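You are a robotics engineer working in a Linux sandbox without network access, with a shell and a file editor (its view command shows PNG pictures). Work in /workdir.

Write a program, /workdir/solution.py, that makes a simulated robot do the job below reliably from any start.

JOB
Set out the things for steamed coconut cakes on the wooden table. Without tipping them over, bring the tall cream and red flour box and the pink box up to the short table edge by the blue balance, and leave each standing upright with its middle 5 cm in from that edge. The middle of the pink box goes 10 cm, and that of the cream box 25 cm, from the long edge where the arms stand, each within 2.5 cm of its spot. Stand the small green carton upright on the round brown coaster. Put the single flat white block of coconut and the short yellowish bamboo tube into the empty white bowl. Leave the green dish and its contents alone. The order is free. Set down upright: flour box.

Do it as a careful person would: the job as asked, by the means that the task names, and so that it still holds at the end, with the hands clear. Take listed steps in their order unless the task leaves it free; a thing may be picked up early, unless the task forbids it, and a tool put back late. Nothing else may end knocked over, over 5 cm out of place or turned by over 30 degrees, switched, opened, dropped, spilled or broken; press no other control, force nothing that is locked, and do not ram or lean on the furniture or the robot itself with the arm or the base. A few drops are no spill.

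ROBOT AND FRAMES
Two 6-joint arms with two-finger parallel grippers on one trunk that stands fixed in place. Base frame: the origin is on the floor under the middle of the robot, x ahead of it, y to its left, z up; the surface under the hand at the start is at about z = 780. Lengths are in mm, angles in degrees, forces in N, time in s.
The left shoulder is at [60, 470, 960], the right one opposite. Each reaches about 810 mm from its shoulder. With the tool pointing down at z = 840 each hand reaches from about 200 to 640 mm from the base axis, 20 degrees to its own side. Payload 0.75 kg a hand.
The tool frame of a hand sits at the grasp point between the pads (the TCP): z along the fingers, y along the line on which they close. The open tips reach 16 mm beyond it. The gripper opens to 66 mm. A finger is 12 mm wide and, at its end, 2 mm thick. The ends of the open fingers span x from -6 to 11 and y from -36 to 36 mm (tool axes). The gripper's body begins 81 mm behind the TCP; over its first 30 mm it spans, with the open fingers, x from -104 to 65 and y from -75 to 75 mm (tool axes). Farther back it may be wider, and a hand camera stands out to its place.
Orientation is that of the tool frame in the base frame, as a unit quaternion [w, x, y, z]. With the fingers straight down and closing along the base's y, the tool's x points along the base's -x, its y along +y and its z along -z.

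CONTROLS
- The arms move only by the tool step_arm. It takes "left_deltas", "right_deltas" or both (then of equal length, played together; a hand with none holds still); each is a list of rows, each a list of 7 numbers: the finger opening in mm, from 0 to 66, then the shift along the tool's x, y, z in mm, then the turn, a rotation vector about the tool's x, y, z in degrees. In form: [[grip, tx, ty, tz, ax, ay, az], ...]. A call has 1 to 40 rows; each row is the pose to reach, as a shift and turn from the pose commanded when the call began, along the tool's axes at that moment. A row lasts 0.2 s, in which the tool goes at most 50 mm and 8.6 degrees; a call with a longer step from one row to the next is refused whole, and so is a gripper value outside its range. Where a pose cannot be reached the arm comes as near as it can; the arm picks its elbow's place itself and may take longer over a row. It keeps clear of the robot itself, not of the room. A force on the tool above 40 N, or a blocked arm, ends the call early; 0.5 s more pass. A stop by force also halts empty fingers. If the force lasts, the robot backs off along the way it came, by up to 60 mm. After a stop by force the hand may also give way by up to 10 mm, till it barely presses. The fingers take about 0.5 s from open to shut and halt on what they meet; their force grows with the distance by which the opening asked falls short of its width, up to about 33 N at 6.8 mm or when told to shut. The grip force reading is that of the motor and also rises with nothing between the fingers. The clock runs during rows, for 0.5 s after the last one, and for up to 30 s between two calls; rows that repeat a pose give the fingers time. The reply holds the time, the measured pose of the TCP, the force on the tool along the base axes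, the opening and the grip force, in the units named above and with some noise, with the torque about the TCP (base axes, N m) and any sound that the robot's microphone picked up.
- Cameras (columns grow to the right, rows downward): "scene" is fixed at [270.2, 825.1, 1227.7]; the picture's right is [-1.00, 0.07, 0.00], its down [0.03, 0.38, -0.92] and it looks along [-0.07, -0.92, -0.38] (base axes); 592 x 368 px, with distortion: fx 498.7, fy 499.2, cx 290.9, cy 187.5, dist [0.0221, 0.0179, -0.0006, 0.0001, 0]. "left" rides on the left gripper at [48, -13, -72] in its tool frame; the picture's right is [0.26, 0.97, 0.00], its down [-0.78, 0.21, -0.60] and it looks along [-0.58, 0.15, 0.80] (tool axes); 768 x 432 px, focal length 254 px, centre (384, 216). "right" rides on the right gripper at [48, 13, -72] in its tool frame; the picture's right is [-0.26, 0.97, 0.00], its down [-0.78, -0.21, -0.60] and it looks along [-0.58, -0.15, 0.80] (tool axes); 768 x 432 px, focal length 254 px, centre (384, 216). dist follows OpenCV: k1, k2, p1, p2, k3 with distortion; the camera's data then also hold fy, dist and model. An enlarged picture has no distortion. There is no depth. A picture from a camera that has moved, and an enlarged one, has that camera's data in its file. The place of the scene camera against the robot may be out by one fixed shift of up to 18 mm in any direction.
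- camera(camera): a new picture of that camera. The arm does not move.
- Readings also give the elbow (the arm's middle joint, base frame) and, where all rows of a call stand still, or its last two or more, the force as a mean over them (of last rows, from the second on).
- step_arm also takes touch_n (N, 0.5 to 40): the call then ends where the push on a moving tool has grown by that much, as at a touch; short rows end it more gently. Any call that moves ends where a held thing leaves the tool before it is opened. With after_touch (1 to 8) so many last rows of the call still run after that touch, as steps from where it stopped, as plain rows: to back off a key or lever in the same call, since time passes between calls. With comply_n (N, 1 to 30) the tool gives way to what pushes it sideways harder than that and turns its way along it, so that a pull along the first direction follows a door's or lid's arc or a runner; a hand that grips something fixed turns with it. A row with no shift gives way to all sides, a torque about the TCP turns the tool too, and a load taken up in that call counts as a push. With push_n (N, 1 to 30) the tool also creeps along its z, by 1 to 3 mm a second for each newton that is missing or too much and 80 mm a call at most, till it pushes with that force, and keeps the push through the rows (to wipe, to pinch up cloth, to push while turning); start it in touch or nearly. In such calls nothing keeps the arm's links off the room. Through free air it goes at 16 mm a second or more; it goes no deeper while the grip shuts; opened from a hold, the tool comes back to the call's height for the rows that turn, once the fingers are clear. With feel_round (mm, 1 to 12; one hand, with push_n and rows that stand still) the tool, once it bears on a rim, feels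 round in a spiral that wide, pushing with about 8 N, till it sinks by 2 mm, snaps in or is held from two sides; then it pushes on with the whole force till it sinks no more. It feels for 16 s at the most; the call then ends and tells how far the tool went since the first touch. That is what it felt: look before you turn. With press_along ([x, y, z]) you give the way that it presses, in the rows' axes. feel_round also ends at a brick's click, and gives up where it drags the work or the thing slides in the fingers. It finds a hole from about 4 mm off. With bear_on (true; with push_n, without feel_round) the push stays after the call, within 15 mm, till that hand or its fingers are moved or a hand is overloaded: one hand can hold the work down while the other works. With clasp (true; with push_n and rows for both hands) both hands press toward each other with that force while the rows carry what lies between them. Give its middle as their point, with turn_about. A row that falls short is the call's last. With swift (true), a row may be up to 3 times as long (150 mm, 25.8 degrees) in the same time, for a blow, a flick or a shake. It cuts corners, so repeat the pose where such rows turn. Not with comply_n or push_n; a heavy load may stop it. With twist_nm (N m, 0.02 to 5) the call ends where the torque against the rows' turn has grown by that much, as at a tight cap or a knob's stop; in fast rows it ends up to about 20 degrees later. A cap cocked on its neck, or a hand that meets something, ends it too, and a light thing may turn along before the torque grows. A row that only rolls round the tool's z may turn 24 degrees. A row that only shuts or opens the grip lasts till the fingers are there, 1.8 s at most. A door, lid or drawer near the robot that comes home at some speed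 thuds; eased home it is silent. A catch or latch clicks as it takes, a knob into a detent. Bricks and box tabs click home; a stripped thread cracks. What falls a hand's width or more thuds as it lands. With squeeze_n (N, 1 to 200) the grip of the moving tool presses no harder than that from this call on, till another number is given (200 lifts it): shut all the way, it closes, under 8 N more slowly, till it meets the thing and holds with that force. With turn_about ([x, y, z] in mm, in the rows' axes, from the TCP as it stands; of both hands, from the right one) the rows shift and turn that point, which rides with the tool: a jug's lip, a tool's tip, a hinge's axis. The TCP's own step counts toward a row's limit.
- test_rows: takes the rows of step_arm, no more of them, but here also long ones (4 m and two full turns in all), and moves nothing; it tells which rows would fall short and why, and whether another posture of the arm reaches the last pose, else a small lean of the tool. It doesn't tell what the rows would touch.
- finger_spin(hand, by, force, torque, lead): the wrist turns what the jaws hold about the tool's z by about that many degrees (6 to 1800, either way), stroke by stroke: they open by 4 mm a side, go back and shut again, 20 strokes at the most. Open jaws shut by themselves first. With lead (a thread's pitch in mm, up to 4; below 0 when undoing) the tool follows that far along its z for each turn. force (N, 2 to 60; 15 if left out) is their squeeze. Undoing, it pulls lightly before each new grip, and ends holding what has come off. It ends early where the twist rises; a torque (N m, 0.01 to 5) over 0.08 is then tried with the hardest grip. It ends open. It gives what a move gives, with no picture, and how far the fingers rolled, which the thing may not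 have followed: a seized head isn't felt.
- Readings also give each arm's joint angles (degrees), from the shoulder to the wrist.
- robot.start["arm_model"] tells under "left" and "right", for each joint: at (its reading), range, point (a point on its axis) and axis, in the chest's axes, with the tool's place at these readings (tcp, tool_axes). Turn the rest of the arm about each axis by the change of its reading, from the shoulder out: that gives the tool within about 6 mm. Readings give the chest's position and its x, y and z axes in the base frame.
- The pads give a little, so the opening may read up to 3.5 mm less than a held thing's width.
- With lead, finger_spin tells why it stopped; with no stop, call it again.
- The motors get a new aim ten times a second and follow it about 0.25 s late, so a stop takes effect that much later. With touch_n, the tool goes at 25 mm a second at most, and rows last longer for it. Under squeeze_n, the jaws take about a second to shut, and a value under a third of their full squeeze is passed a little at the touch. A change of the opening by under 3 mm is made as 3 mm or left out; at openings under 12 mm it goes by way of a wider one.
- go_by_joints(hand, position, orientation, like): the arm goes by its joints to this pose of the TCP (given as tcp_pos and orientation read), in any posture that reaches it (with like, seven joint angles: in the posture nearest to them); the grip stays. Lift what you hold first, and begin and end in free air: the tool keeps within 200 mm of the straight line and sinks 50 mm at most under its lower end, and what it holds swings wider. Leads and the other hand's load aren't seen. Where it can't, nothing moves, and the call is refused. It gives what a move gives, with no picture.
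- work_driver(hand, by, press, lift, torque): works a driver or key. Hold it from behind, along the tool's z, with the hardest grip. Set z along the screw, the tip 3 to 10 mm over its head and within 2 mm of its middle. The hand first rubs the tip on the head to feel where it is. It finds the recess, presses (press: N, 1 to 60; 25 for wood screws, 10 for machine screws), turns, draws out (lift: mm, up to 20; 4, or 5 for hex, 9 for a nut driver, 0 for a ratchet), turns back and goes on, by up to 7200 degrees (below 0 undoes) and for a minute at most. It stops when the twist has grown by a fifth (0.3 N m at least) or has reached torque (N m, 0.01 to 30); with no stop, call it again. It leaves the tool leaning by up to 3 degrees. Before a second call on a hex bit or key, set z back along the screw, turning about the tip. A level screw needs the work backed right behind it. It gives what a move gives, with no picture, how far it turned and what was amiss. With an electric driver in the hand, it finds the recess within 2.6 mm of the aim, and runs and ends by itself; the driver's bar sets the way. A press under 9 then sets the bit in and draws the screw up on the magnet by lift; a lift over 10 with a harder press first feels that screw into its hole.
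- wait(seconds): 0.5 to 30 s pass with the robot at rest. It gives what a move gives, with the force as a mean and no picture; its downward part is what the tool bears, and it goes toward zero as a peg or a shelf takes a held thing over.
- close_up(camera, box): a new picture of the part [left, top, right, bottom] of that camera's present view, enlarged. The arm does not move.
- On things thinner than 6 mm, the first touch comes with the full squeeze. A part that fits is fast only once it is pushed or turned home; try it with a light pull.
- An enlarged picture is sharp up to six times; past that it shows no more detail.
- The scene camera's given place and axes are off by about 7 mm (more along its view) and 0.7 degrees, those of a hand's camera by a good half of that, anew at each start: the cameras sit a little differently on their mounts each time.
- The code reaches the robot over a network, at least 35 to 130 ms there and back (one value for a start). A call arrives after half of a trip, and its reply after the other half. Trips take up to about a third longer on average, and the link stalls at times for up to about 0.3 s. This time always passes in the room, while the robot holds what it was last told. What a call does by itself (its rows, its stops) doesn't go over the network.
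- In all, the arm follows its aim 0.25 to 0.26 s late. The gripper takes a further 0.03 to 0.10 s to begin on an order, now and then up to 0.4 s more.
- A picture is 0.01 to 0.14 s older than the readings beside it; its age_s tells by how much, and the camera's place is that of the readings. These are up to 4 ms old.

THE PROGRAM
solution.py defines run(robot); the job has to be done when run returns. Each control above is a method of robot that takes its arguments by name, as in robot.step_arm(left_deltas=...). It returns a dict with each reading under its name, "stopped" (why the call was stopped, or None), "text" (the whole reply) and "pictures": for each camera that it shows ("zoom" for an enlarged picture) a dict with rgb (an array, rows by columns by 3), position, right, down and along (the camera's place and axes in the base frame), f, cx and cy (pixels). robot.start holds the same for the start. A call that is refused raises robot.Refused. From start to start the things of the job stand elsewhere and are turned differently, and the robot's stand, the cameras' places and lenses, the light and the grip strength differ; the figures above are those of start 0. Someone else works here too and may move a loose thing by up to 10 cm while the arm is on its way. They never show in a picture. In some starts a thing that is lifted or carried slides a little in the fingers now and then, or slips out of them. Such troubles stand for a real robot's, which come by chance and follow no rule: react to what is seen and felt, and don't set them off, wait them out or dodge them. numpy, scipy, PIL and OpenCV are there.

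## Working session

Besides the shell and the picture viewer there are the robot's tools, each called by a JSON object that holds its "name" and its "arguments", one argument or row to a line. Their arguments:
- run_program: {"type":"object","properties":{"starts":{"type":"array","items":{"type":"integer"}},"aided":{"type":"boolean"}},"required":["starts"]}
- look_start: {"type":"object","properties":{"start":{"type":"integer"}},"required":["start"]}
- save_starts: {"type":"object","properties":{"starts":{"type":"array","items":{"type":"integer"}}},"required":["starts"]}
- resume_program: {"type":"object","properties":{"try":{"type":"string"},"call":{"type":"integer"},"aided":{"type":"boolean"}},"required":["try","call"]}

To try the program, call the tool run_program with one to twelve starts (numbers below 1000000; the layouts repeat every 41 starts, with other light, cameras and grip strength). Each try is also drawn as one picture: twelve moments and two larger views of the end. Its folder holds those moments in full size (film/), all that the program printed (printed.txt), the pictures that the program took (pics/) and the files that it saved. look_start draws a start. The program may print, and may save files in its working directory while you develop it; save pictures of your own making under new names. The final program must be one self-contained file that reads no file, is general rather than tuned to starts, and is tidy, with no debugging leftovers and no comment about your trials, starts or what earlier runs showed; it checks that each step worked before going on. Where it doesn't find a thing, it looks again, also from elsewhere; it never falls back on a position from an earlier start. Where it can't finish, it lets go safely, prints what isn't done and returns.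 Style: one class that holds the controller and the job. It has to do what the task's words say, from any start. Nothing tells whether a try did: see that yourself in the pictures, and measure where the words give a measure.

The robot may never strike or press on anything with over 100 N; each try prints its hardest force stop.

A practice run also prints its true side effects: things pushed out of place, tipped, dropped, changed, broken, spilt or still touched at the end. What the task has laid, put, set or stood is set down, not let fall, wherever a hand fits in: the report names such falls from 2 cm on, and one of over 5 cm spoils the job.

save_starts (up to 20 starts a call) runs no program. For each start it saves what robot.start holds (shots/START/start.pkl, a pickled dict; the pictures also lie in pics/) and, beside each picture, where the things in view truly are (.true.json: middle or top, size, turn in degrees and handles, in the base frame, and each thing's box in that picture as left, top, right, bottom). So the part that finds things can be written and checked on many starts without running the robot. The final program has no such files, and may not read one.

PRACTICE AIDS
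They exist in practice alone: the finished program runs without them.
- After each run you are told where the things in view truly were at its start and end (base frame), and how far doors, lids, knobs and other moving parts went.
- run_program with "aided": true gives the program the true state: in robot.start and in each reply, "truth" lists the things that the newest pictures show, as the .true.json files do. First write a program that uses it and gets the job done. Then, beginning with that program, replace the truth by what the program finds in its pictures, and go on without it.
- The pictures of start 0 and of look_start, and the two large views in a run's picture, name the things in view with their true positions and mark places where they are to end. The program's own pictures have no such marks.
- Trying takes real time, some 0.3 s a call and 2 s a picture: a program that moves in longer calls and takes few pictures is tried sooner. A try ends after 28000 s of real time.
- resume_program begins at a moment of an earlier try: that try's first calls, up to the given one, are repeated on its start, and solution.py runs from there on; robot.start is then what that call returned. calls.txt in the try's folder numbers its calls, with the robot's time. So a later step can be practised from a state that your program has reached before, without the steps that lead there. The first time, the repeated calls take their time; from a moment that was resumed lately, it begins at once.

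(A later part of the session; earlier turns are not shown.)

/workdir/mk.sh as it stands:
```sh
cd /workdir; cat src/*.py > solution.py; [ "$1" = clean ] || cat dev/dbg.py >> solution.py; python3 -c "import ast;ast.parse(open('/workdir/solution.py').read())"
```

```bash
cd /workdir && cat src/e_act.py; cat dev/dbg.py
```

```text
    # ------------------------------------------------------------ moving

    @staticmethod
    def lag(arm, joints):
        """How far the command has to lead each joint, going by the way in which that has last moved."""
        place, axes = forward(arm, joints)
        reach = norm((place - axes[:, 2] * arm.links[2] / 2 - arm.shoulder)[:2])
        return FRICTION * arm.drift + np.eye(6)[1] * reach * (SHOULDER_FRICTION * arm.drift[1] - SHOULDER_SAG)

    def drive(self, arm, poses):
        """A row for each pose. What the lag of the joints leaves unexplained is taken out in the next call."""
        last, commands = arm.joints, []
        for joints in self.joints_for(arm, np.atleast_2d(poses))[0]:
            arm.drift, last = np.clip(arm.drift + (joints - last) / 0.15, -1, 1), joints
            commands.append(joints + self.lag(arm, joints) + arm.bias)
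        self.send(arm, commands)
        arm.bias += 0.8 * (last - arm.joints)

    def send(self, arm, commands, **options):
        """Move through these commands to the joints, with more rows where a step would be too long."""
        commands = np.array([arm.command, *commands])
        places, axes = forward(arm, commands)
        lengths = np.maximum(norm(np.diff(places, axis=0)) / 46, norm(turn_of(axes[1:] @ axes[:-1].transpose(0, 2, 1))) / 8)
        places, axes = forward(arm, np.vstack([commands[:1]] + [np.linspace(one, two, int(length) + 2)[1:]
                                                                for one, two, length in zip(commands, commands[1:], lengths)]))
        rows = np.c_[np.full(len(places), arm.grip), (places - places[0]) @ axes[0], turn_of(axes[0].T @ axes)][1:]
        reply = self.robot.step_arm(**{arm.name + '_deltas': rows.tolist()}, **options)
        self.read(arm, reply)
        cut_short = reply['stopped'] or 'out of reach' in reply['text']
        arm.command = arm.joints if cut_short else commands[-1]
        if arm.held and not self.grips(arm, arm.held):
            raise RuntimeError(f'the {arm.held.name} has slipped out')
        if cut_short:
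            raise RuntimeError(f'the {arm.name} arm has stopped: {reply["stopped"] or "out of reach"}')

    @staticmethod
    def grips(arm, held):
        return bool(held) and arm.opening > held.width - 12

    @staticmethod
    def spaced(corners, step):
        """Poses along a path, at most a step in mm or a fifth of it in degrees apart."""
        moves = np.diff(corners, axis=0)
        marks = np.r_[0, np.cumsum(np.maximum(norm(moves[:, :3]), 5 * norm(moves[:, 3:])) + 1e-6)]
        stops = np.linspace(0, marks[-1], int(np.ceil(marks[-1] / step)) + 1)[1:]
        return np.array([np.interp(stops, marks, column) for column in np.transpose(corners)]).T

    def follow(self, arm, corners, step=30):
        poses = self.spaced([self.pose(arm), *corners], step)
        for part in np.array_split(poses, len(poses) // 25 + 1):
            self.drive(arm, part)

    def reach(self, arm, pose, step=15, tolerance=2.5):
        """Go straight to a pose and take out what is left of the lag."""
        for _ in range(3):
            self.follow(arm, [pose], step)
            miss = norm(self.pose(arm)[:3] - pose[:3])
            if miss < tolerance or miss > 22:
                break
        if miss > 10:
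            raise RuntimeError(f'the {arm.name} hand is held up')

    def set_grip(self, arm, opening, **options):
        arm.grip = opening
        self.send(arm, [arm.command] * 2, **options)

    def clear_route(self, arm, goal):
        cost, corners = self.route(arm, self.pose(arm), goal, arm.held)
        if not np.isfinite(cost):
            raise RuntimeError(f'there is no clear way for the {arm.name} hand')
        return corners

    def move(self, arm, goal):
        self.follow(arm, self.clear_route(arm, goal))

    def travel(self, arm, goal, watch):
        """Go by a clear route, with a look now and then. Tells whether all things stayed where they were."""
        step, count = (16, 7) if arm.held else (30, 8)
        poses = self.spaced(self.clear_route(arm, goal), step)
        for part in np.array_split(poses, int(np.ceil(len(poses) / count))):
            self.follow(arm, part, step + 2)
            if self.look(arm, watch):
                return False
        return True

    def make_way(self, working=None):
        """Send the hands that are not needed home."""
        for arm in self.arms:
            if arm is not working and norm(self.pose(arm) - arm.home) > 30:
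                self.move(arm, arm.home)

    # ------------------------------------------------------------ handling

    def grasp_now(self, way):
        """The planned grasp on the thing as it is estimated now."""
        (place, axes), (former, former_axes) = self.where(way.name), way.start
        turn = 0 if looks_round(way.name, axes) else wrapped(turn_of(axes @ former_axes.T)[2], 180)
        return np.r_[place + turned(UP * turn) @ (way.grasp[:3] - former), way.grasp[3] + turn, way.grasp[4]]

    def pick(self, way):
        arm, name = way.arm, way.name
        self.make_way(arm)
        steady = self.travel(arm, self.backed(way.grasp, way.way_in + 40), name)
        if steady:
            self.reach(arm, self.backed(self.grasp_now(way), way.way_in + 4), tolerance=5)
        if not steady or self.look(arm, name):
            raise RuntimeError('something has been moved')
        grasp = self.grasp_now(way)
        _, across, along = frames(grasp)[1].T
        for remaining in np.linspace(4, -2, 4) + way.way_in:
            miss = self.pose(arm) - grasp
            if abs(miss[:3] @ across) + abs(miss[3]) / 3 < min(2.5, (OPEN - way.width) / 5 + 0.5):
                break
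            self.drive(arm, self.backed(grasp, remaining))
        arm.way_out = way.way_in + 40
        for remaining in (way.way_in - 18, 0):
            self.follow(arm, [self.backed(grasp, remaining)], 8)
            if (grasp - self.pose(arm))[:3] @ along > remaining + 7:
                raise RuntimeError(f'a finger has landed on the {name}')
        if self.pose(arm)[2] > grasp[2] + 2:
            self.drive(arm, grasp)
        self.set_grip(arm, 0, squeeze_n=SQUEEZE[name])
        if not -9 < arm.opening - way.width < 4:
            self.set_grip(arm, OPEN)
            raise RuntimeError(f'the fingers have missed the {name}')
        pose, (place, axes) = self.pose(arm), self.where(name)
        arm.held = self.hold(way, *self.in_hand(pose, place + across * ((pose[:3] - place) @ across),
                                                turned(UP * (pose[3] - grasp[3])) @ axes))

    def lift(self, arm):
        """Raise the held thing to its travelling height, if it hangs lower."""
        place, axes = self.where(arm.held.name)
        missing = TABLE_Z + CARRY + half_height(arm.held.name, axes) - place[2]
        if missing > 6:
            self.reach(arm, self.pose(arm) + [0, 0, missing, 0, 0], 8, tolerance=6)

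    def put_now(self, way):
        """The pose that sets the held thing level on its spot, as both are estimated now."""
        arm, held = way.arm, way.arm.held
        if way.base and not self.known(way.base):
            raise RuntimeError(f'the {way.base} is no longer at its place')
        tool_axes = frames(way.put)[1]
        swing = levelling(tool_axes @ held.axes) @ tool_axes[:, 1]
        changes = grid([0], [0], [0], [0] if way.base == 'table' else np.arange(-90, 91, 15), (-swing, -swing / 2, 0))
        puts = way.put + changes
        for put in puts:
            tool_axes = frames(put)[1]
            spot = self.goal(way.name, tool_axes @ held.axes)[0] if way.base else way.spot
            put[:3] = spot - tool_axes @ held.place
        costs = self.pose_costs(arm, puts, way.way_in, held.width + 14, (way.name,), least=-4)
        costs += abs(changes[:, 3]) / 5 + abs(changes[:, 4] + swing)
        costs[self.strain(arm, puts, held.width, (way.name, way.base), held)[1] < -4] = np.inf
        if not np.isfinite(costs.min()):
            raise RuntimeError(f'the {way.name} cannot be set down as planned')
        way.put = puts[costs.argmin()]
        return way.put

    def lower(self, arm, put):
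        """Go down in small steps till the held thing bears on its support, and ease off."""
        if self.pose(arm)[2] > put[2] + 30:
            self.follow(arm, [put + [0, 0, 24, 0, 0]], 12)
        stalls = 0
        while stalls < 2:
            height = self.pose(arm)[2]
            if not stalls:
                unpressed = arm.command, arm.bias.copy()
            self.drive(arm, np.r_[put[:2], height - 5, put[3:]])
            stalls = stalls + 1 + (height < put[2] + 3) if height - self.pose(arm)[2] < 1.8 else 0
            if height < put[2] - 40:
                raise RuntimeError(f'nothing bears the {arm.held.name}')
        command, arm.bias = unpressed
        self.send(arm, [command])

    def let_go(self, arm):
        """Enter the held thing below the hand and open the fingers."""
        held, (place, axes) = arm.held, self.where(arm.held.name)
        axes = turned(levelling(axes)) @ axes
        arm.held = None
        self.enter(held.name, np.r_[place[:2], self.support(held.name, place) + half_height(held.name, axes)], axes)
        arm.way_out += 35 * self.things[held.name].in_bowl
        if self.grips(arm, held):
            self.set_grip(arm, min(OPEN, held.width + 16))
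        else:
            self.things[held.name].lost = self.things[held.name].fell = True

    def draw_back(self, arm):
        way_out, arm.way_out = arm.way_out, 0
        self.follow(arm, [self.backed(self.pose(arm), way_out)], 12)
        self.set_grip(arm, OPEN)

    def place(self, way):
        arm, name = way.arm, way.name
        for _ in range(8):
            self.lift(arm)
            if self.travel(arm, self.above(way, self.put_now(way)), way.base):
                break
        else:
            raise RuntimeError('things keep moving')
        put = self.put_now(way)
        self.reach(arm, self.above(way, put), tolerance=4)
        self.lower(arm, put)
        self.let_go(arm)
        self.placings[name] += bool(way.base)
        self.draw_back(arm)
        self.look(arm, name)
        if self.things[name].in_bowl:
            _, place, axes = self.search([arm.view], name, self.where(name)[1], nearby=True)
            self.things[name].lost = self.agreement([arm.view], name, place, axes, tinted=False)[1] < 0.45

    def put_aside(self, way):
        """Set the held thing down where it came from, or on a free spot close by."""
        arm, pose, place = way.arm, self.pose(way.arm), self.where(way.name)[0]
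        spots = np.r_[[way.start[0]], self.free_spots(way.name, 80)]
        puts = pose + np.c_[spots - place, np.zeros((len(spots), 2))]
        best = np.argmin(self.strain(arm, puts, arm.held.width, (way.name,), arm.held)[0] + norm(spots - place) / 30)
        way.base, way.spot, way.put = None, spots[best], puts[best]
        self.place(way)

    def put_straight_down(self, arm):
        place, axes = self.where(arm.held.name)
        drop = place[2] - half_height(arm.held.name, axes) - self.support(arm.held.name, place)
        self.lower(arm, self.pose(arm) - [0, 0, drop, 0, 0])

    def attempt(self, step, *arguments):
        try:
            step(*arguments)
            return True
        except (RuntimeError, self.robot.Refused) as trouble:
            print(f'Trouble: {trouble}.')
            return False

    def bring(self, way):
        """Carry out one move. Whatever happens, it ends with the hand empty and drawn back."""
        arm = way.arm
        if self.attempt(self.pick, way) and self.attempt(self.place, way):
            return
        if self.grips(arm, arm.held):
            self.attempt(self.put_aside, way)
        if self.grips(arm, arm.held):
            self.attempt(self.put_straight_down, arm)
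        if arm.held:
            self.attempt(self.let_go, arm)
        if arm.way_out:
            self.attempt(self.draw_back, arm)
            self.look(arm, way.name)

    # ------------------------------------------------------------ the job

    def survey(self):
        views = []
        for arm in self.arms[::-1]:
            self.follow(arm, [arm.home])
        for arm in self.arms:
            for pose in SURVEY[arm.name]:
                self.follow(arm, [pose])
                views.append(self.snap(arm))
        self.map_table(views)
        for name in KINDS:
            if name not in self.things:
                self.attempt(self.look_for, name, views)

    def trace(self, name):
        """Seek a thing that is not at its place. One that was let go over the bowl and is nowhere round it is inside."""
        over_bowl = name in self.things and self.over_base(name, self.where(name)[0], 'bowl', 80)
        if not self.look_for(name):
            if over_bowl:
                self.enter(name, self.goal(name, np.eye(3))[0], np.eye(3))
            else:
                self.things.pop(name, None)

    def inspect(self):
        """Look at the things of the job once more, each from where it shows."""
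        names, views = [name for name in ('pink box', 'flour box', 'carton', 'bowl') if self.known(name)], []
        for _ in range(3):
            places = np.array([self.where(name)[0] + UP * KINDS[name].size[2] / 2 for name in names])
            if names:
                view = self.look_at(places, np.ones(len(names)))
                names = [name for name in names if self.known(name) and self.agreement([view], name, *self.where(name))[0] < 0.4]

    def is_done(self, name):
        if not (self.known(name) and self.known(BASES[name])):
            return False
        place, axes = self.where(name)
        if BASES[name] == 'bowl':
            return self.things[name].in_bowl
        allowed = min(10 + 4 * self.placings[name], 18) - 4 * (name == 'carton')
        return axes[2, 2] > 0.95 and norm((place - self.goal(name, axes)[0])[:2]) < allowed

    def undone(self):
        return [name for name in BASES if not self.is_done(name)]

    def work(self):
        self.survey()
        idle = 0
        for _ in range(30):
            for name in [name for name, thing in self.things.items() if thing.lost]:
                self.attempt(self.trace, name)
            way = self.choose([name for name in self.undone() if self.known(name) and self.known(BASES[name])])
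            if way:
                self.bring(way)
                idle = 0
            elif idle > bool(self.undone()):
                break
            else:
                idle += 1
                self.attempt(self.inspect)
                for name in ('table', 'bowl', 'coaster', *BASES):
                    if name not in self.things:
                        self.attempt(self.trace, name)
        self.attempt(self.make_way)
        print('Not in place: ' + ', '.join(self.undone()) + '.' if self.undone() else 'All is set out.')


def run(robot):
    CakeTable(robot).work()


# ================= development logging
import time as _time, traceback as _tb, pickle as _pickle
np.set_printoptions(precision=1, suppress=True, linewidth=200)
_TN={'flour box':'rice flour box','pink box':'jelly powder box','carton':'coconut milk carton','bowl':'egg bowl','dish':'tempeh dish','tray':'dumpling tray','tube':'bamboo tube','coconut':'coconut piece','coaster':'coaster'}
class _Spy:
    def __init__(s, r):
        s.r, s.start, s.Refused, s.clock, s.n, s.truth, s.last = r, r.start, r.Refused, 0, 0, {}, r.start
        s.f = open('log.txt', 'w'); s.tape = []; s.fresh = set()
    def log(s, *a):
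        print(f'[{s.n} {s.clock:.0f}]', *a, file=s.f, flush=True)
    def __getattr__(s, k):
        def call(**kw):
            s.n += 1
            out = getattr(s.r, k)(**kw)
            s.clock = out.get('clock', s.clock)
            s.tape.append((k, kw, {a: (b if a != 'pictures' else {c: {e: f for e, f in d.items() if e != 'rgb'} for c, d in b.items()}) for a, b in out.items()}))
            if k != 'camera': s.last = out
            if k == 'camera' and out.get('truth'):
                t = out['truth']; t = t.get('things', t) if isinstance(t, dict) else t
                s.fresh = set()
                for e in t:
                    if isinstance(e, dict) and 'centre' in e: s.truth[e['name']] = e; s.fresh.add(e['name'])
            if out.get('stopped'): s.log('STOP', out['stopped'])
            for line in out.get('text', '').split('\n'):
                if 'sound' in line.lower() or 'thud' in line: s.log('TEXT', line[:200])
            return out
        return call
class _Dbg(CakeTable):
    pics = 0
    def err(self, n):
        e = self.robot.truth.get(_TN.get(n))
        if not e or _TN[n] not in self.robot.fresh: return ''
        p, a = self.where(n)
        return f"err{p - e['centre']}" + ('' if KINDS[n].round else f"/{wrapped(np.degrees(np.arctan2(a[1, 0], a[0, 0])) - e['yaw'], 180):.0f}") + (f" TILT{e['tilt']}" if e.get('tilt') else '')
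    def draw(self, v):
        im = (cv2.cvtColor(v.lab, cv2.COLOR_Lab2BGR) * 255).astype(np.uint8)
        for n in self.things:
            l = outline(v, KINDS[n].fine, *self.where(n), self.cover(v, n)); h = edge_hits(v, l, 1.2 + .8 * l.scale)
            for u, w, k in zip(l.spots, l.weight, h):
                if w > 0: cv2.circle(im, tuple(np.rint(u).astype(int).tolist()), 1, (255, 255, 0) if k > .5 else (0, 0, 255), -1)
        cv2.putText(im, str(v.n), (5, 25), 0, .8, (0, 255, 255), 2)
        cv2.imwrite(f'o{v.n:03d}.jpg', im)
    def snap(self, arm):
        v = super().snap(arm); v.n = self.robot.n; return v
    def map_table(self, views):
        super().map_table(views)
        self.robot.fresh = set(self.robot.truth)
        for n in self.things: self.robot.log('  map', n, self.where(n)[0], self.err(n), np.round(self.agreement(views, n, *self.where(n)), 2).tolist())
        for v in views: self.draw(v)
    def look(self, arm, watch=None):
        out = super().look(arm, watch); v = arm.view; self.draw(v)
        fits = {n: self.agreement([v], n, *self.where(n), tinted=False) for n in self.things if n not in FIXED}
        held = arm.held and arm.held.name
        self.robot.log('  look', arm.name[0], self.pose(arm), 'res', arm.residual, '|', watch, self.err(watch) if watch in self.things else '',
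                       f'| held {self.err(held)} w{arm.opening:.1f}' if held else '', '|', ' '.join(f'{n[:4]}{s:.1f}:{f:.2f}' for n, (s, f) in fits.items() if s > .15 and (f < .7 or n == watch)), 'MOVED ' + str(out) if out else '')
        return out
    def recheck_hold(self, view):
        h = view.arm.held; super().recheck_hold(view); g = view.arm.held
        if g is not h: self.robot.log('  HOLD', h.name, g.place - h.place, turn_of(g.axes @ h.axes.T))
    def agreement(self, views, name, *a, **k):
        out = super().agreement(views, name, *a, **k)
        if name in self.things and self.things[name].in_bowl and _tb.extract_stack()[-2].name == 'place': self.robot.log('  inbowl', name, np.round(out, 2).tolist())
        return out
    def look_for(self, name, *a):
        self.robot.log('LOOKFOR', name); out = super().look_for(name, *a); self.robot.log('  ->', out, out and self.where(name)[0], out and self.err(name)); return out
    def pick(self, way):
        self.robot.log('PICK', way.name, way.arm.name, way.grasp, '->', way.put, way.base, f'w{way.width} c{way.cost:.0f}'); super().pick(way)
    def set_grip(self, arm, opening, **o):
        super().set_grip(arm, opening, **o); self.robot.log('  grip', opening, '->', arm.opening, self.robot.last[arm.name + '_gripper_force'], self.pose(arm))
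    def lower(self, arm, put):
        try: super().lower(arm, put)
        finally: self.robot.log('  lowered', self.pose(arm) - put, self.robot.last[arm.name + '_force'])
def run(robot):
    global print
    spy = _Spy(robot); import builtins
    def print(*a, **k):
        if 'file' in k: return builtins.print(*a, **k)
        spy.log('PRINT', *a); builtins.print(*a)
    try:
        c = _Dbg(spy); c.work()
        spy.log('END', {n: c.where(n)[0].round().tolist() for n in c.things}, f'cpu {_time.process_time():.0f}')
    except Exception:
        spy.log('CRASH', _tb.format_exc()); raise
    finally:
        _pickle.dump(spy.tape, open('tape.pkl', 'wb'))
```

```bash
cd /workdir && sh mk.sh && nproc && ls runs
```

```text
2
004_start3
005_start3
006_start13
006_start16
006_start5
007_start0
007_start1
007_start11
007_start14
007_start18
007_start22
007_start25
007_start26
007_start3
007_start6
007_start8
007_start9
008_start0
008_start3
008_start4
009_start1
009_start2
009_start3
009_start4
009_start5
009_start6
010_start6
011_start6
012_start6
```

{"name": "run_program", "arguments": {
  "starts": [2,6,7,8,9,10,11,12,13,14],
  "aided": true
}}

```text
start 2: the program ran to its end; ended at 307 s after 255 calls; force stops 0; side effects: none; picture: runs/013_start2/film.png
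truly, at the start (base frame, mm): jelly powder box middle [318.0, -343.0, 845.0], turned 0.0 degrees; wooden table top [675.0, 350.0, 780.0], turned 0.0 degrees; rice flour box middle [554.0, -344.0, 870.0], turned 0.0 degrees; coconut milk carton middle [581.0, -251.0, 835.0], turned 3.0 degrees; coaster middle [346.0, -223.0, 783.0], turned -105.0 degrees; coconut piece middle [296.0, 107.0, 788.0], turned -143.0 degrees; egg bowl middle [465.0, -51.0, 816.0], turned -89.0 degrees; bamboo tube middle [283.0, -38.0, 815.0], turned -172.0 degrees; dumpling middle [373.0, 263.0, 801.0], turned -13.0 degrees; dumpling middle [440.0, 237.0, 799.0], turned 0.0 degrees; balance weight plate middle [560.0, -550.0, 861.0], turned to 0.0 degrees (shut 0.0, open 12.0); dumpling tray middle [420.0, 297.0, 796.0], turned 0.0 degrees; dumpling middle [374.0, 331.0, 801.0], turned 85.0 degrees; dumpling middle [478.0, 297.0, 801.0], turned -22.0 degrees; dumpling middle [437.0, 347.0, 799.0], turned -28.0 degrees; tempeh slice middle [660.0, 51.0, 791.0], turned 0.0 degrees
truly, at the end (base frame, mm): jelly powder box middle [348.0, -348.0, 845.0], turned 0.0 degrees; wooden table top [675.0, 350.0, 780.0], turned 0.0 degrees; rice flour box middle [496.0, -351.0, 870.0], turned 0.0 degrees; coconut milk carton middle [347.0, -221.0, 841.0], turned -12.0 degrees; coaster middle [346.0, -222.0, 783.0], turned -106.0 degrees; coconut piece middle [462.0, -51.0, 803.0], turned -143.0 degrees; egg bowl middle [463.0, -49.0, 816.0], turned -89.0 degrees; bamboo tube middle [465.0, -45.0, 846.0], turned -179.0 degrees; dumpling middle [374.0, 331.0, 801.0], turned 85.0 degrees; dumpling middle [373.0, 263.0, 801.0], turned -13.0 degrees; dumpling middle [437.0, 347.0, 799.0], turned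 -28.0 degrees; dumpling tray middle [420.0, 297.0, 796.0], turned 0.0 degrees; dumpling middle [440.0, 237.0, 799.0], turned 0.0 degrees; dumpling middle [478.0, 297.0, 801.0], turned -22.0 degrees
truly, parts that move: balance weight plate turns from 0 (shut) to 12 (open) degrees: 0 at the start, 0 to 0 on the way, 0 at the end; balance beam turns from 0 (shut) to 7 (open) degrees: -0 at the start, -0 to -0 on the way, -0 at the end; balance goods pan turns from 0 (shut) to 12 (open) degrees: 0 at the start, 0 to 0 on the way, 0 at the end
Trouble: nothing bears the pink box.
Trouble: nothing bears the pink box.
Trouble: nothing bears the pink box.
All is set out.

start 6: the program ran to its end; ended at 259 s after 208 calls; force stops 0; side effects: none; picture: runs/013_start6/film.png
truly, at the start (base frame, mm): jelly powder box middle [330.0, -147.0, 845.0], turned 0.0 degrees; rice flour box middle [490.0, -323.0, 870.0], turned 0.0 degrees; coconut milk carton middle [523.0, -246.0, 835.0], turned -53.0 degrees; coaster middle [476.0, -129.0, 783.0], turned 156.0 degrees; coconut piece middle [271.0, 204.0, 788.0], turned -158.0 degrees; egg bowl middle [425.0, 28.0, 816.0], turned -84.0 degrees; bamboo tube middle [231.0, 136.0, 815.0], turned -79.0 degrees; dumpling middle [390.0, 316.0, 799.0], turned 0.0 degrees; balance weight plate middle [510.0, -550.0, 861.0], turned to 0.0 degrees (shut 0.0, open 12.0); dumpling middle [323.0, 342.0, 801.0], turned -13.0 degrees; tempeh slice middle [610.0, 130.0, 791.0], turned 0.0 degrees
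truly, at the end (base frame, mm): jelly powder box middle [302.0, -349.0, 845.0], turned 0.0 degrees; wooden table top [625.0, 350.0, 780.0], turned 0.0 degrees; rice flour box middle [450.0, -350.0, 870.0], turned 0.0 degrees; coconut milk carton middle [477.0, -129.0, 841.0], turned 7.0 degrees; coaster middle [477.0, -129.0, 783.0], turned 156.0 degrees; coconut piece middle [426.0, 28.0, 803.0], turned -142.0 degrees; egg bowl middle [425.0, 28.0, 816.0], turned -84.0 degrees; bamboo tube middle [425.0, 29.0, 846.0], turned -76.0 degrees; dumpling middle [323.0, 342.0, 801.0], turned -13.0 degrees; dumpling middle [324.0, 410.0, 801.0], turned 85.0 degrees; dumpling middle [390.0, 316.0, 799.0], turned 0.0 degrees; dumpling tray middle [370.0, 376.0, 796.0], turned 0.0 degrees; dumpling middle [387.0, 426.0, 799.0], turned -28.0 degrees; dumpling middle [428.0, 376.0, 801.0], turned -22.0 degrees; balance weight plate middle [510.0, -550.0, 861.0], turned to 0.0 degrees (shut 0.0, open 12.0)
truly, parts that move: balance weight plate turns from 0 (shut) to 12 (open) degrees: 0 at the start, 0 to 0 on the way, 0 at the end; balance beam turns from 0 (shut) to 7 (open) degrees: -0 at the start, -0 to -0 on the way, -0 at the end; balance goods pan turns from 0 (shut) to 12 (open) degrees: 0 at the start, 0 to 0 on the way, 0 at the end
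All is set out.

start 7: the program ran to its end; ended at 252 s after 199 calls; force stops 0; side effects: none; picture: runs/013_start7/film.png
truly, at the start (base frame, mm): jelly powder box middle [317.0, -278.0, 845.0], turned 0.0 degrees; wooden table top [625.0, 400.0, 780.0], turned 0.0 degrees; rice flour box middle [499.0, -197.0, 870.0], turned 0.0 degrees; coconut milk carton middle [536.0, -46.0, 835.0], turned 173.0 degrees; coaster middle [339.0, -118.0, 783.0], turned 30.0 degrees; coconut piece middle [292.0, 262.0, 788.0], turned 104.0 degrees; egg bowl middle [440.0, 107.0, 816.0], turned 0.0 degrees; bamboo tube middle [307.0, 136.0, 815.0], turned -93.0 degrees; dumpling middle [390.0, 377.0, 799.0], turned 0.0 degrees; dumpling middle [323.0, 403.0, 801.0], turned -13.0 degrees
truly, at the end (base frame, mm): jelly powder box middle [299.0, -298.0, 845.0], turned 0.0 degrees; wooden table top [625.0, 400.0, 780.0], turned 0.0 degrees; rice flour box middle [448.0, -297.0, 870.0], turned 0.0 degrees; coconut milk carton middle [339.0, -117.0, 841.0], turned -158.0 degrees; coaster middle [340.0, -118.0, 783.0], turned 30.0 degrees; coconut piece middle [435.0, 109.0, 803.0], turned 106.0 degrees; egg bowl middle [435.0, 107.0, 816.0], turned 2.0 degrees; bamboo tube middle [435.0, 106.0, 846.0], turned -91.0 degrees; dumpling middle [390.0, 377.0, 799.0], turned 0.0 degrees; dumpling tray middle [370.0, 437.0, 796.0], turned 0.0 degrees; balance weight plate middle [510.0, -500.0, 861.0], turned to 0.0 degrees (shut 0.0, open 12.0)
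truly, parts that move: balance weight plate turns from 0 (shut) to 12 (open) degrees: 0 at the start, 0 to 0 on the way, 0 at the end; balance beam turns from 0 (shut) to 7 (open) degrees: -0 at the start, -0 to -0 on the way, -0 at the end; balance goods pan turns from 0 (shut) to 12 (open) degrees: 0 at the start, 0 to 0 on the way, 0 at the end
All is set out.

start 8: the program ran to its end; ended at 243 s after 205 calls; force stops 0; side effects: none; picture: runs/013_start8/film.png
truly, at the start (base frame, mm): jelly powder box middle [405.0, -362.0, 845.0], turned 0.0 degrees; wooden table top [625.0, 300.0, 780.0], turned 0.0 degrees; rice flour box middle [555.0, -374.0, 870.0], turned 0.0 degrees; coconut milk carton middle [577.0, -306.0, 835.0], turned -26.0 degrees; coaster middle [370.0, -275.0, 783.0], turned 0.0 degrees; coconut piece middle [323.0, 83.0, 788.0], turned 7.0 degrees; egg bowl middle [397.0, -123.0, 816.0], turned -81.0 degrees; bamboo tube middle [226.0, -31.0, 815.0], turned -135.0 degrees; dumpling middle [387.0, 285.0, 799.0], turned -28.0 degrees; bread slice middle [370.0, 630.0, 787.0]; dumpling middle [324.0, 269.0, 801.0], turned 85.0 degrees; balance weight plate middle [510.0, -600.0, 861.0], turned to 0.0 degrees (shut 0.0, open 12.0); dumpling middle [428.0, 235.0, 801.0], turned -22.0 degrees; dumpling tray middle [370.0, 235.0, 796.0], turned 0.0 degrees; coffee bean bowl middle [630.0, 580.0, 811.0], turned 0.0 degrees; dumpling middle [323.0, 201.0, 801.0], turned -13.0 degrees
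truly, at the end (base frame, mm): jelly powder box middle [301.0, -398.0, 845.0], turned 0.0 degrees; wooden table top [625.0, 300.0, 780.0], turned 0.0 degrees; rice flour box middle [451.0, -398.0, 870.0], turned 0.0 degrees; coconut milk carton middle [370.0, -276.0, 841.0], turned -10.0 degrees; coaster middle [369.0, -275.0, 783.0], turned 0.0 degrees; coconut piece middle [397.0, -123.0, 803.0], turned -8.0 degrees; egg bowl middle [397.0, -123.0, 816.0], turned -81.0 degrees; bamboo tube middle [398.0, -121.0, 846.0], turned -143.0 degrees; dumpling middle [324.0, 269.0, 801.0], turned 85.0 degrees; dumpling middle [387.0, 285.0, 799.0], turned -28.0 degrees; dumpling middle [323.0, 201.0, 801.0], turned -13.0 degrees; dumpling tray middle [370.0, 235.0, 796.0], turned 0.0 degrees; dumpling middle [390.0, 175.0, 799.0], turned 0.0 degrees; dumpling middle [428.0, 235.0, 801.0], turned -22.0 degrees
truly, parts that move: balance weight plate turns from 0 (shut) to 12 (open) degrees: 0 at the start, 0 to 0 on the way, 0 at the end; balance beam turns from 0 (shut) to 7 (open) degrees: -0 at the start, -0 to -0 on the way, -0 at the end; balance goods pan turns from 0 (shut) to 12 (open) degrees: 0 at the start, 0 to 0 on the way, 0 at the end
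All is set out.

start 9: the program ran to its end; ended at 255 s after 193 calls; force stops 0; side effects: none; picture: runs/013_start9/film.png
truly, at the start (base frame, mm): jelly powder box middle [251.0, -427.0, 845.0], turned 0.0 degrees; rice flour box middle [441.0, -358.0, 870.0], turned 0.0 degrees; coconut milk carton middle [511.0, -168.0, 835.0], turned 84.0 degrees; coaster middle [355.0, -206.0, 783.0], turned 161.0 degrees; coconut piece middle [289.0, 60.0, 788.0], turned 5.0 degrees; egg bowl middle [440.0, -38.0, 816.0], turned 0.0 degrees; bamboo tube middle [320.0, -24.0, 815.0], turned -129.0 degrees; dumpling middle [390.0, 232.0, 799.0], turned 0.0 degrees; dumpling middle [323.0, 258.0, 801.0], turned -13.0 degrees; balance weight plate middle [510.0, -600.0, 861.0], turned to 0.0 degrees (shut 0.0, open 12.0); dumpling tray middle [370.0, 292.0, 796.0], turned 0.0 degrees; tempeh slice middle [610.0, 46.0, 791.0], turned 0.0 degrees; dumpling middle [428.0, 292.0, 801.0], turned -22.0 degrees; tempeh slice middle [610.0, 82.0, 791.0], turned 0.0 degrees; dumpling middle [324.0, 326.0, 801.0], turned 85.0 degrees; tempeh dish middle [610.0, 82.0, 795.0], turned 0.0 degrees
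truly, at the end (base frame, mm): jelly powder box middle [300.0, -399.0, 845.0], turned 0.0 degrees; wooden table top [625.0, 300.0, 780.0], turned 0.0 degrees; rice flour box middle [450.0, -399.0, 870.0], turned 0.0 degrees; coconut milk carton middle [357.0, -205.0, 841.0], turned 68.0 degrees; coaster middle [356.0, -205.0, 783.0], turned 161.0 degrees; coconut piece middle [439.0, -39.0, 803.0], turned 19.0 degrees; egg bowl middle [440.0, -38.0, 816.0], turned 0.0 degrees; bamboo tube middle [442.0, -39.0, 846.0], turned -128.0 degrees; dumpling tray middle [370.0, 292.0, 796.0], turned 0.0 degrees; dumpling middle [390.0, 232.0, 799.0], turned 0.0 degrees; dumpling middle [428.0, 292.0, 801.0], turned -22.0 degrees
truly, parts that move: balance weight plate turns from 0 (shut) to 12 (open) degrees: 0 at the start, 0 to 0 on the way, 0 at the end; balance beam turns from 0 (shut) to 7 (open) degrees: -0 at the start, -0 to -0 on the way, -0 at the end; balance goods pan turns from 0 (shut) to 12 (open) degrees: 0 at the start, 0 to 0 on the way, 0 at the end
All is set out.

start 10: the program ran to its end; ended at 289 s after 231 calls; force stops 0; side effects: none; picture: runs/013_start10/film.png
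truly, at the start (base frame, mm): jelly powder box middle [318.0, -254.0, 845.0], turned 0.0 degrees; rice flour box middle [455.0, -128.0, 870.0], turned 0.0 degrees; coconut milk carton middle [476.0, -54.0, 835.0], turned -153.0 degrees; coaster middle [248.0, -7.0, 783.0], turned -2.0 degrees; coconut piece middle [319.0, 257.0, 788.0], turned -134.0 degrees; egg bowl middle [387.0, 100.0, 816.0], turned 0.0 degrees; bamboo tube middle [246.0, 79.0, 815.0], turned -5.0 degrees; tempeh slice middle [557.0, 184.0, 791.0], turned 0.0 degrees; balance weight plate middle [510.0, -550.0, 861.0], turned to 0.0 degrees (shut 0.0, open 12.0); tempeh slice middle [557.0, 220.0, 791.0], turned 0.0 degrees; tempeh dish middle [557.0, 220.0, 795.0], turned 0.0 degrees; dumpling middle [337.0, 370.0, 799.0], turned 0.0 degrees; tempeh slice middle [557.0, 256.0, 791.0], turned 0.0 degrees; dumpling middle [270.0, 396.0, 801.0], turned -13.0 degrees
truly, at the end (base frame, mm): jelly powder box middle [301.0, -349.0, 845.0], turned 0.0 degrees; wooden table top [625.0, 350.0, 780.0], turned 0.0 degrees; rice flour box middle [450.0, -347.0, 870.0], turned 0.0 degrees; coconut milk carton middle [249.0, -7.0, 841.0], turned -138.0 degrees; coaster middle [248.0, -7.0, 783.0], turned -2.0 degrees; coconut piece middle [389.0, 102.0, 803.0], turned -92.0 degrees; egg bowl middle [387.0, 100.0, 816.0], turned 0.0 degrees; bamboo tube middle [387.0, 99.0, 846.0], turned -4.0 degrees; dumpling middle [337.0, 370.0, 799.0], turned 0.0 degrees; dumpling tray middle [317.0, 430.0, 796.0], turned 0.0 degrees; dumpling middle [375.0, 430.0, 801.0], turned -22.0 degrees; dumpling middle [334.0, 480.0, 799.0], turned -28.0 degrees; balance weight plate middle [510.0, -550.0, 861.0],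 turned to 0.0 degrees (shut 0.0, open 12.0)
truly, parts that move: balance weight plate turns from 0 (shut) to 12 (open) degrees: 0 at the start, 0 to 0 on the way, 0 at the end; balance beam turns from 0 (shut) to 7 (open) degrees: -0 at the start, -0 to -0 on the way, -0 at the end; balance goods pan turns from 0 (shut) to 12 (open) degrees: 0 at the start, 0 to 0 on the way, 0 at the end
Trouble: something has been moved.
Trouble: the fingers have missed the coconut.
All is set out.

start 11: the program ran to its end; ended at 266 s after 209 calls; force stops 0; side effects: none; picture: runs/013_start11/film.png
truly, at the start (base frame, mm): jelly powder box middle [379.0, -295.0, 845.0], turned 0.0 degrees; wooden table top [625.0, 300.0, 780.0], turned 0.0 degrees; rice flour box middle [523.0, -357.0, 870.0], turned 0.0 degrees; coconut milk carton middle [545.0, -189.0, 835.0], turned -132.0 degrees; coaster middle [350.0, -151.0, 783.0], turned 12.0 degrees; coconut piece middle [343.0, 146.0, 788.0], turned -2.0 degrees; egg bowl middle [519.0, 50.0, 816.0], turned 0.0 degrees; bamboo tube middle [401.0, -6.0, 815.0], turned 117.0 degrees; dumpling middle [402.0, 346.0, 801.0], turned -13.0 degrees
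truly, at the end (base frame, mm): jelly powder box middle [299.0, -399.0, 845.0], turned 0.0 degrees; wooden table top [625.0, 300.0, 780.0], turned 0.0 degrees; rice flour box middle [449.0, -398.0, 870.0], turned 0.0 degrees; coconut milk carton middle [351.0, -150.0, 841.0], turned -103.0 degrees; coaster middle [351.0, -150.0, 783.0], turned 12.0 degrees; coconut piece middle [517.0, 51.0, 803.0], turned -28.0 degrees; egg bowl middle [518.0, 49.0, 816.0], turned -1.0 degrees; bamboo tube middle [517.0, 50.0, 846.0], turned 91.0 degrees
truly, parts that move: balance weight plate turns from 0 (shut) to 12 (open) degrees: 0 at the start, 0 to 0 on the way, 0 at the end; balance beam turns from 0 (shut) to 7 (open) degrees: -0 at the start, -0 to -0 on the way, -0 at the end; balance goods pan turns from 0 (shut) to 12 (open) degrees: 0 at the start, 0 to 0 on the way, 0 at the end
Trouble: something has been moved.
All is set out.

start 12: the program ran to its end; ended at 280 s after 215 calls; force stops 0; side effects: none; picture: runs/013_start12/film.png
truly, at the start (base frame, mm): jelly powder box middle [408.0, -273.0, 845.0], turned 0.0 degrees; wooden table top [625.0, 350.0, 780.0], turned 0.0 degrees; rice flour box middle [538.0, -366.0, 870.0], turned 0.0 degrees; coconut milk carton middle [565.0, -228.0, 835.0], turned 38.0 degrees; coaster middle [236.0, -231.0, 783.0], turned -97.0 degrees; coconut piece middle [331.0, 169.0, 788.0], turned 32.0 degrees; egg bowl middle [440.0, -10.0, 816.0], turned 0.0 degrees; bamboo tube middle [245.0, 89.0, 815.0], turned 33.0 degrees; dumpling middle [390.0, 260.0, 799.0], turned 0.0 degrees; dumpling middle [323.0, 286.0, 801.0], turned -13.0 degrees; tempeh slice middle [610.0, 74.0, 791.0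], turned 0.0 degrees; dumpling tray middle [370.0, 320.0, 796.0], turned 0.0 degrees; tempeh slice middle [610.0, 110.0, 791.0], turned 0.0 degrees; tempeh dish middle [610.0, 110.0, 795.0], turned 0.0 degrees; dumpling middle [428.0, 320.0, 801.0], turned -22.0 degrees; tempeh slice middle [610.0, 146.0, 791.0], turned 0.0 degrees
truly, at the end (base frame, mm): jelly powder box middle [299.0, -350.0, 845.0], turned 0.0 degrees; wooden table top [625.0, 350.0, 780.0], turned 0.0 degrees; rice flour box middle [451.0, -349.0, 870.0], turned 0.0 degrees; coconut milk carton middle [235.0, -230.0, 841.0], turned 83.0 degrees; coaster middle [236.0, -230.0, 783.0], turned -97.0 degrees; coconut piece middle [439.0, -10.0, 803.0], turned -14.0 degrees; egg bowl middle [440.0, -9.0, 816.0], turned 0.0 degrees; bamboo tube middle [442.0, -8.0, 846.0], turned 45.0 degrees; dumpling middle [323.0, 286.0, 801.0], turned -13.0 degrees; dumpling tray middle [370.0, 320.0, 796.0], turned 0.0 degrees; dumpling middle [390.0, 260.0, 799.0], turned 0.0 degrees; balance weight plate middle [510.0, -550.0, 861.0], turned to 0.0 degrees (shut 0.0, open 12.0)
truly, parts that move: balance weight plate turns from 0 (shut) to 12 (open) degrees: 0 at the start, 0 to 0 on the way, 0 at the end; balance beam turns from 0 (shut) to 7 (open) degrees: -0 at the start, -0 to -0 on the way, -0 at the end; balance goods pan turns from 0 (shut) to 12 (open) degrees: 0 at the start, 0 to 0 on the way, 0 at the end
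All is set out.

start 13: the program ran to its end; ended at 251 s after 196 calls; force stops 0; side effects: none; picture: runs/013_start13/film.png
truly, at the start (base frame, mm): jelly powder box middle [379.0, -273.0, 845.0], turned 0.0 degrees; wooden table top [625.0, 300.0, 780.0], turned 0.0 degrees; rice flour box middle [524.0, -391.0, 870.0], turned 0.0 degrees; coconut milk carton middle [549.0, -115.0, 835.0], turned 106.0 degrees; coaster middle [362.0, -158.0, 783.0], turned 17.0 degrees; coconut piece middle [481.0, 218.0, 788.0], turned 126.0 degrees; egg bowl middle [473.0, 45.0, 816.0], turned -173.0 degrees; bamboo tube middle [308.0, 110.0, 815.0], turned 157.0 degrees; balance weight plate middle [510.0, -600.0, 861.0], turned to 0.0 degrees (shut 0.0, open 12.0); dumpling middle [439.0, 320.0, 799.0], turned 0.0 degrees; dumpling middle [372.0, 346.0, 801.0], turned -13.0 degrees
truly, at the end (base frame, mm): jelly powder box middle [301.0, -399.0, 845.0], turned 0.0 degrees; wooden table top [625.0, 300.0, 780.0], turned 0.0 degrees; rice flour box middle [451.0, -399.0, 870.0], turned 0.0 degrees; coconut milk carton middle [362.0, -158.0, 841.0], turned 106.0 degrees; coaster middle [363.0, -157.0, 783.0], turned 17.0 degrees; coconut piece middle [470.0, 45.0, 803.0], turned 128.0 degrees; egg bowl middle [471.0, 44.0, 816.0], turned -173.0 degrees; bamboo tube middle [470.0, 43.0, 846.0], turned 155.0 degrees; dumpling middle [372.0, 346.0, 801.0], turned -13.0 degrees; dumpling middle [439.0, 320.0, 799.0], turned 0.0 degrees; dumpling tray middle [419.0, 380.0, 796.0], turned 0.0 degrees
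truly, parts that move: balance weight plate turns from 0 (shut) to 12 (open) degrees: 0 at the start, 0 to 0 on the way, 0 at the end; balance beam turns from 0 (shut) to 7 (open) degrees: -0 at the start, -0 to -0 on the way, -0 at the end; balance goods pan turns from 0 (shut) to 12 (open) degrees: 0 at the start, 0 to 0 on the way, 0 at the end
All is set out.

start 14: the program ran to its end; ended at 266 s after 204 calls; force stops 0; side effects: none; picture: runs/013_start14/film.png
truly, at the start (base frame, mm): jelly powder box middle [376.0, -349.0, 845.0], turned 0.0 degrees; wooden table top [675.0, 300.0, 780.0], turned 0.0 degrees; rice flour box middle [524.0, -291.0, 870.0], turned 0.0 degrees; coconut milk carton middle [570.0, -135.0, 835.0], turned -45.0 degrees; coaster middle [433.0, -143.0, 783.0], turned 156.0 degrees; coconut piece middle [480.0, 140.0, 788.0], turned -79.0 degrees; egg bowl middle [490.0, 14.0, 816.0], turned 0.0 degrees; bamboo tube middle [317.0, 124.0, 815.0], turned 107.0 degrees; dumpling middle [440.0, 284.0, 799.0], turned 0.0 degrees; dumpling middle [373.0, 310.0, 801.0], turned -13.0 degrees; dumpling tray middle [420.0, 344.0, 796.0], turned 0.0 degrees; dumpling middle [374.0, 378.0, 801.0], turned 85.0 degrees; tempeh slice middle [660.0, 98.0, 791.0], turned 0.0 degrees
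truly, at the end (base frame, mm): jelly powder box middle [351.0, -398.0, 845.0], turned 0.0 degrees; wooden table top [675.0, 300.0, 780.0], turned 0.0 degrees; rice flour box middle [500.0, -398.0, 870.0], turned 0.0 degrees; coconut milk carton middle [420.0, -144.0, 841.0], turned -44.0 degrees; coaster middle [421.0, -144.0, 783.0], turned 157.0 degrees; coconut piece middle [484.0, 14.0, 803.0], turned -65.0 degrees; egg bowl middle [487.0, 15.0, 816.0], turned 0.0 degrees; bamboo tube middle [489.0, 14.0, 846.0], turned 107.0 degrees; dumpling middle [374.0, 378.0, 801.0], turned 85.0 degrees; dumpling middle [373.0, 310.0, 801.0], turned -13.0 degrees; dumpling tray middle [420.0, 344.0, 796.0], turned 0.0 degrees; dumpling middle [437.0, 394.0, 799.0], turned -28.0 degrees; dumpling middle [440.0, 284.0, 799.0], turned 0.0 degrees; dumpling middle [478.0, 344.0, 801.0], turned -22.0 degrees
truly, parts that move: balance weight plate turns from 0 (shut) to 12 (open) degrees: 0 at the start, 0 to 0 on the way, 0 at the end; balance beam turns from 0 (shut) to 7 (open) degrees: -0 at the start, -0 to -0 on the way, -0 at the end; balance goods pan turns from 0 (shut) to 12 (open) degrees: 0 at the start, 0 to 0 on the way, 0 at the end
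Trouble: something has been moved.
All is set out.
```

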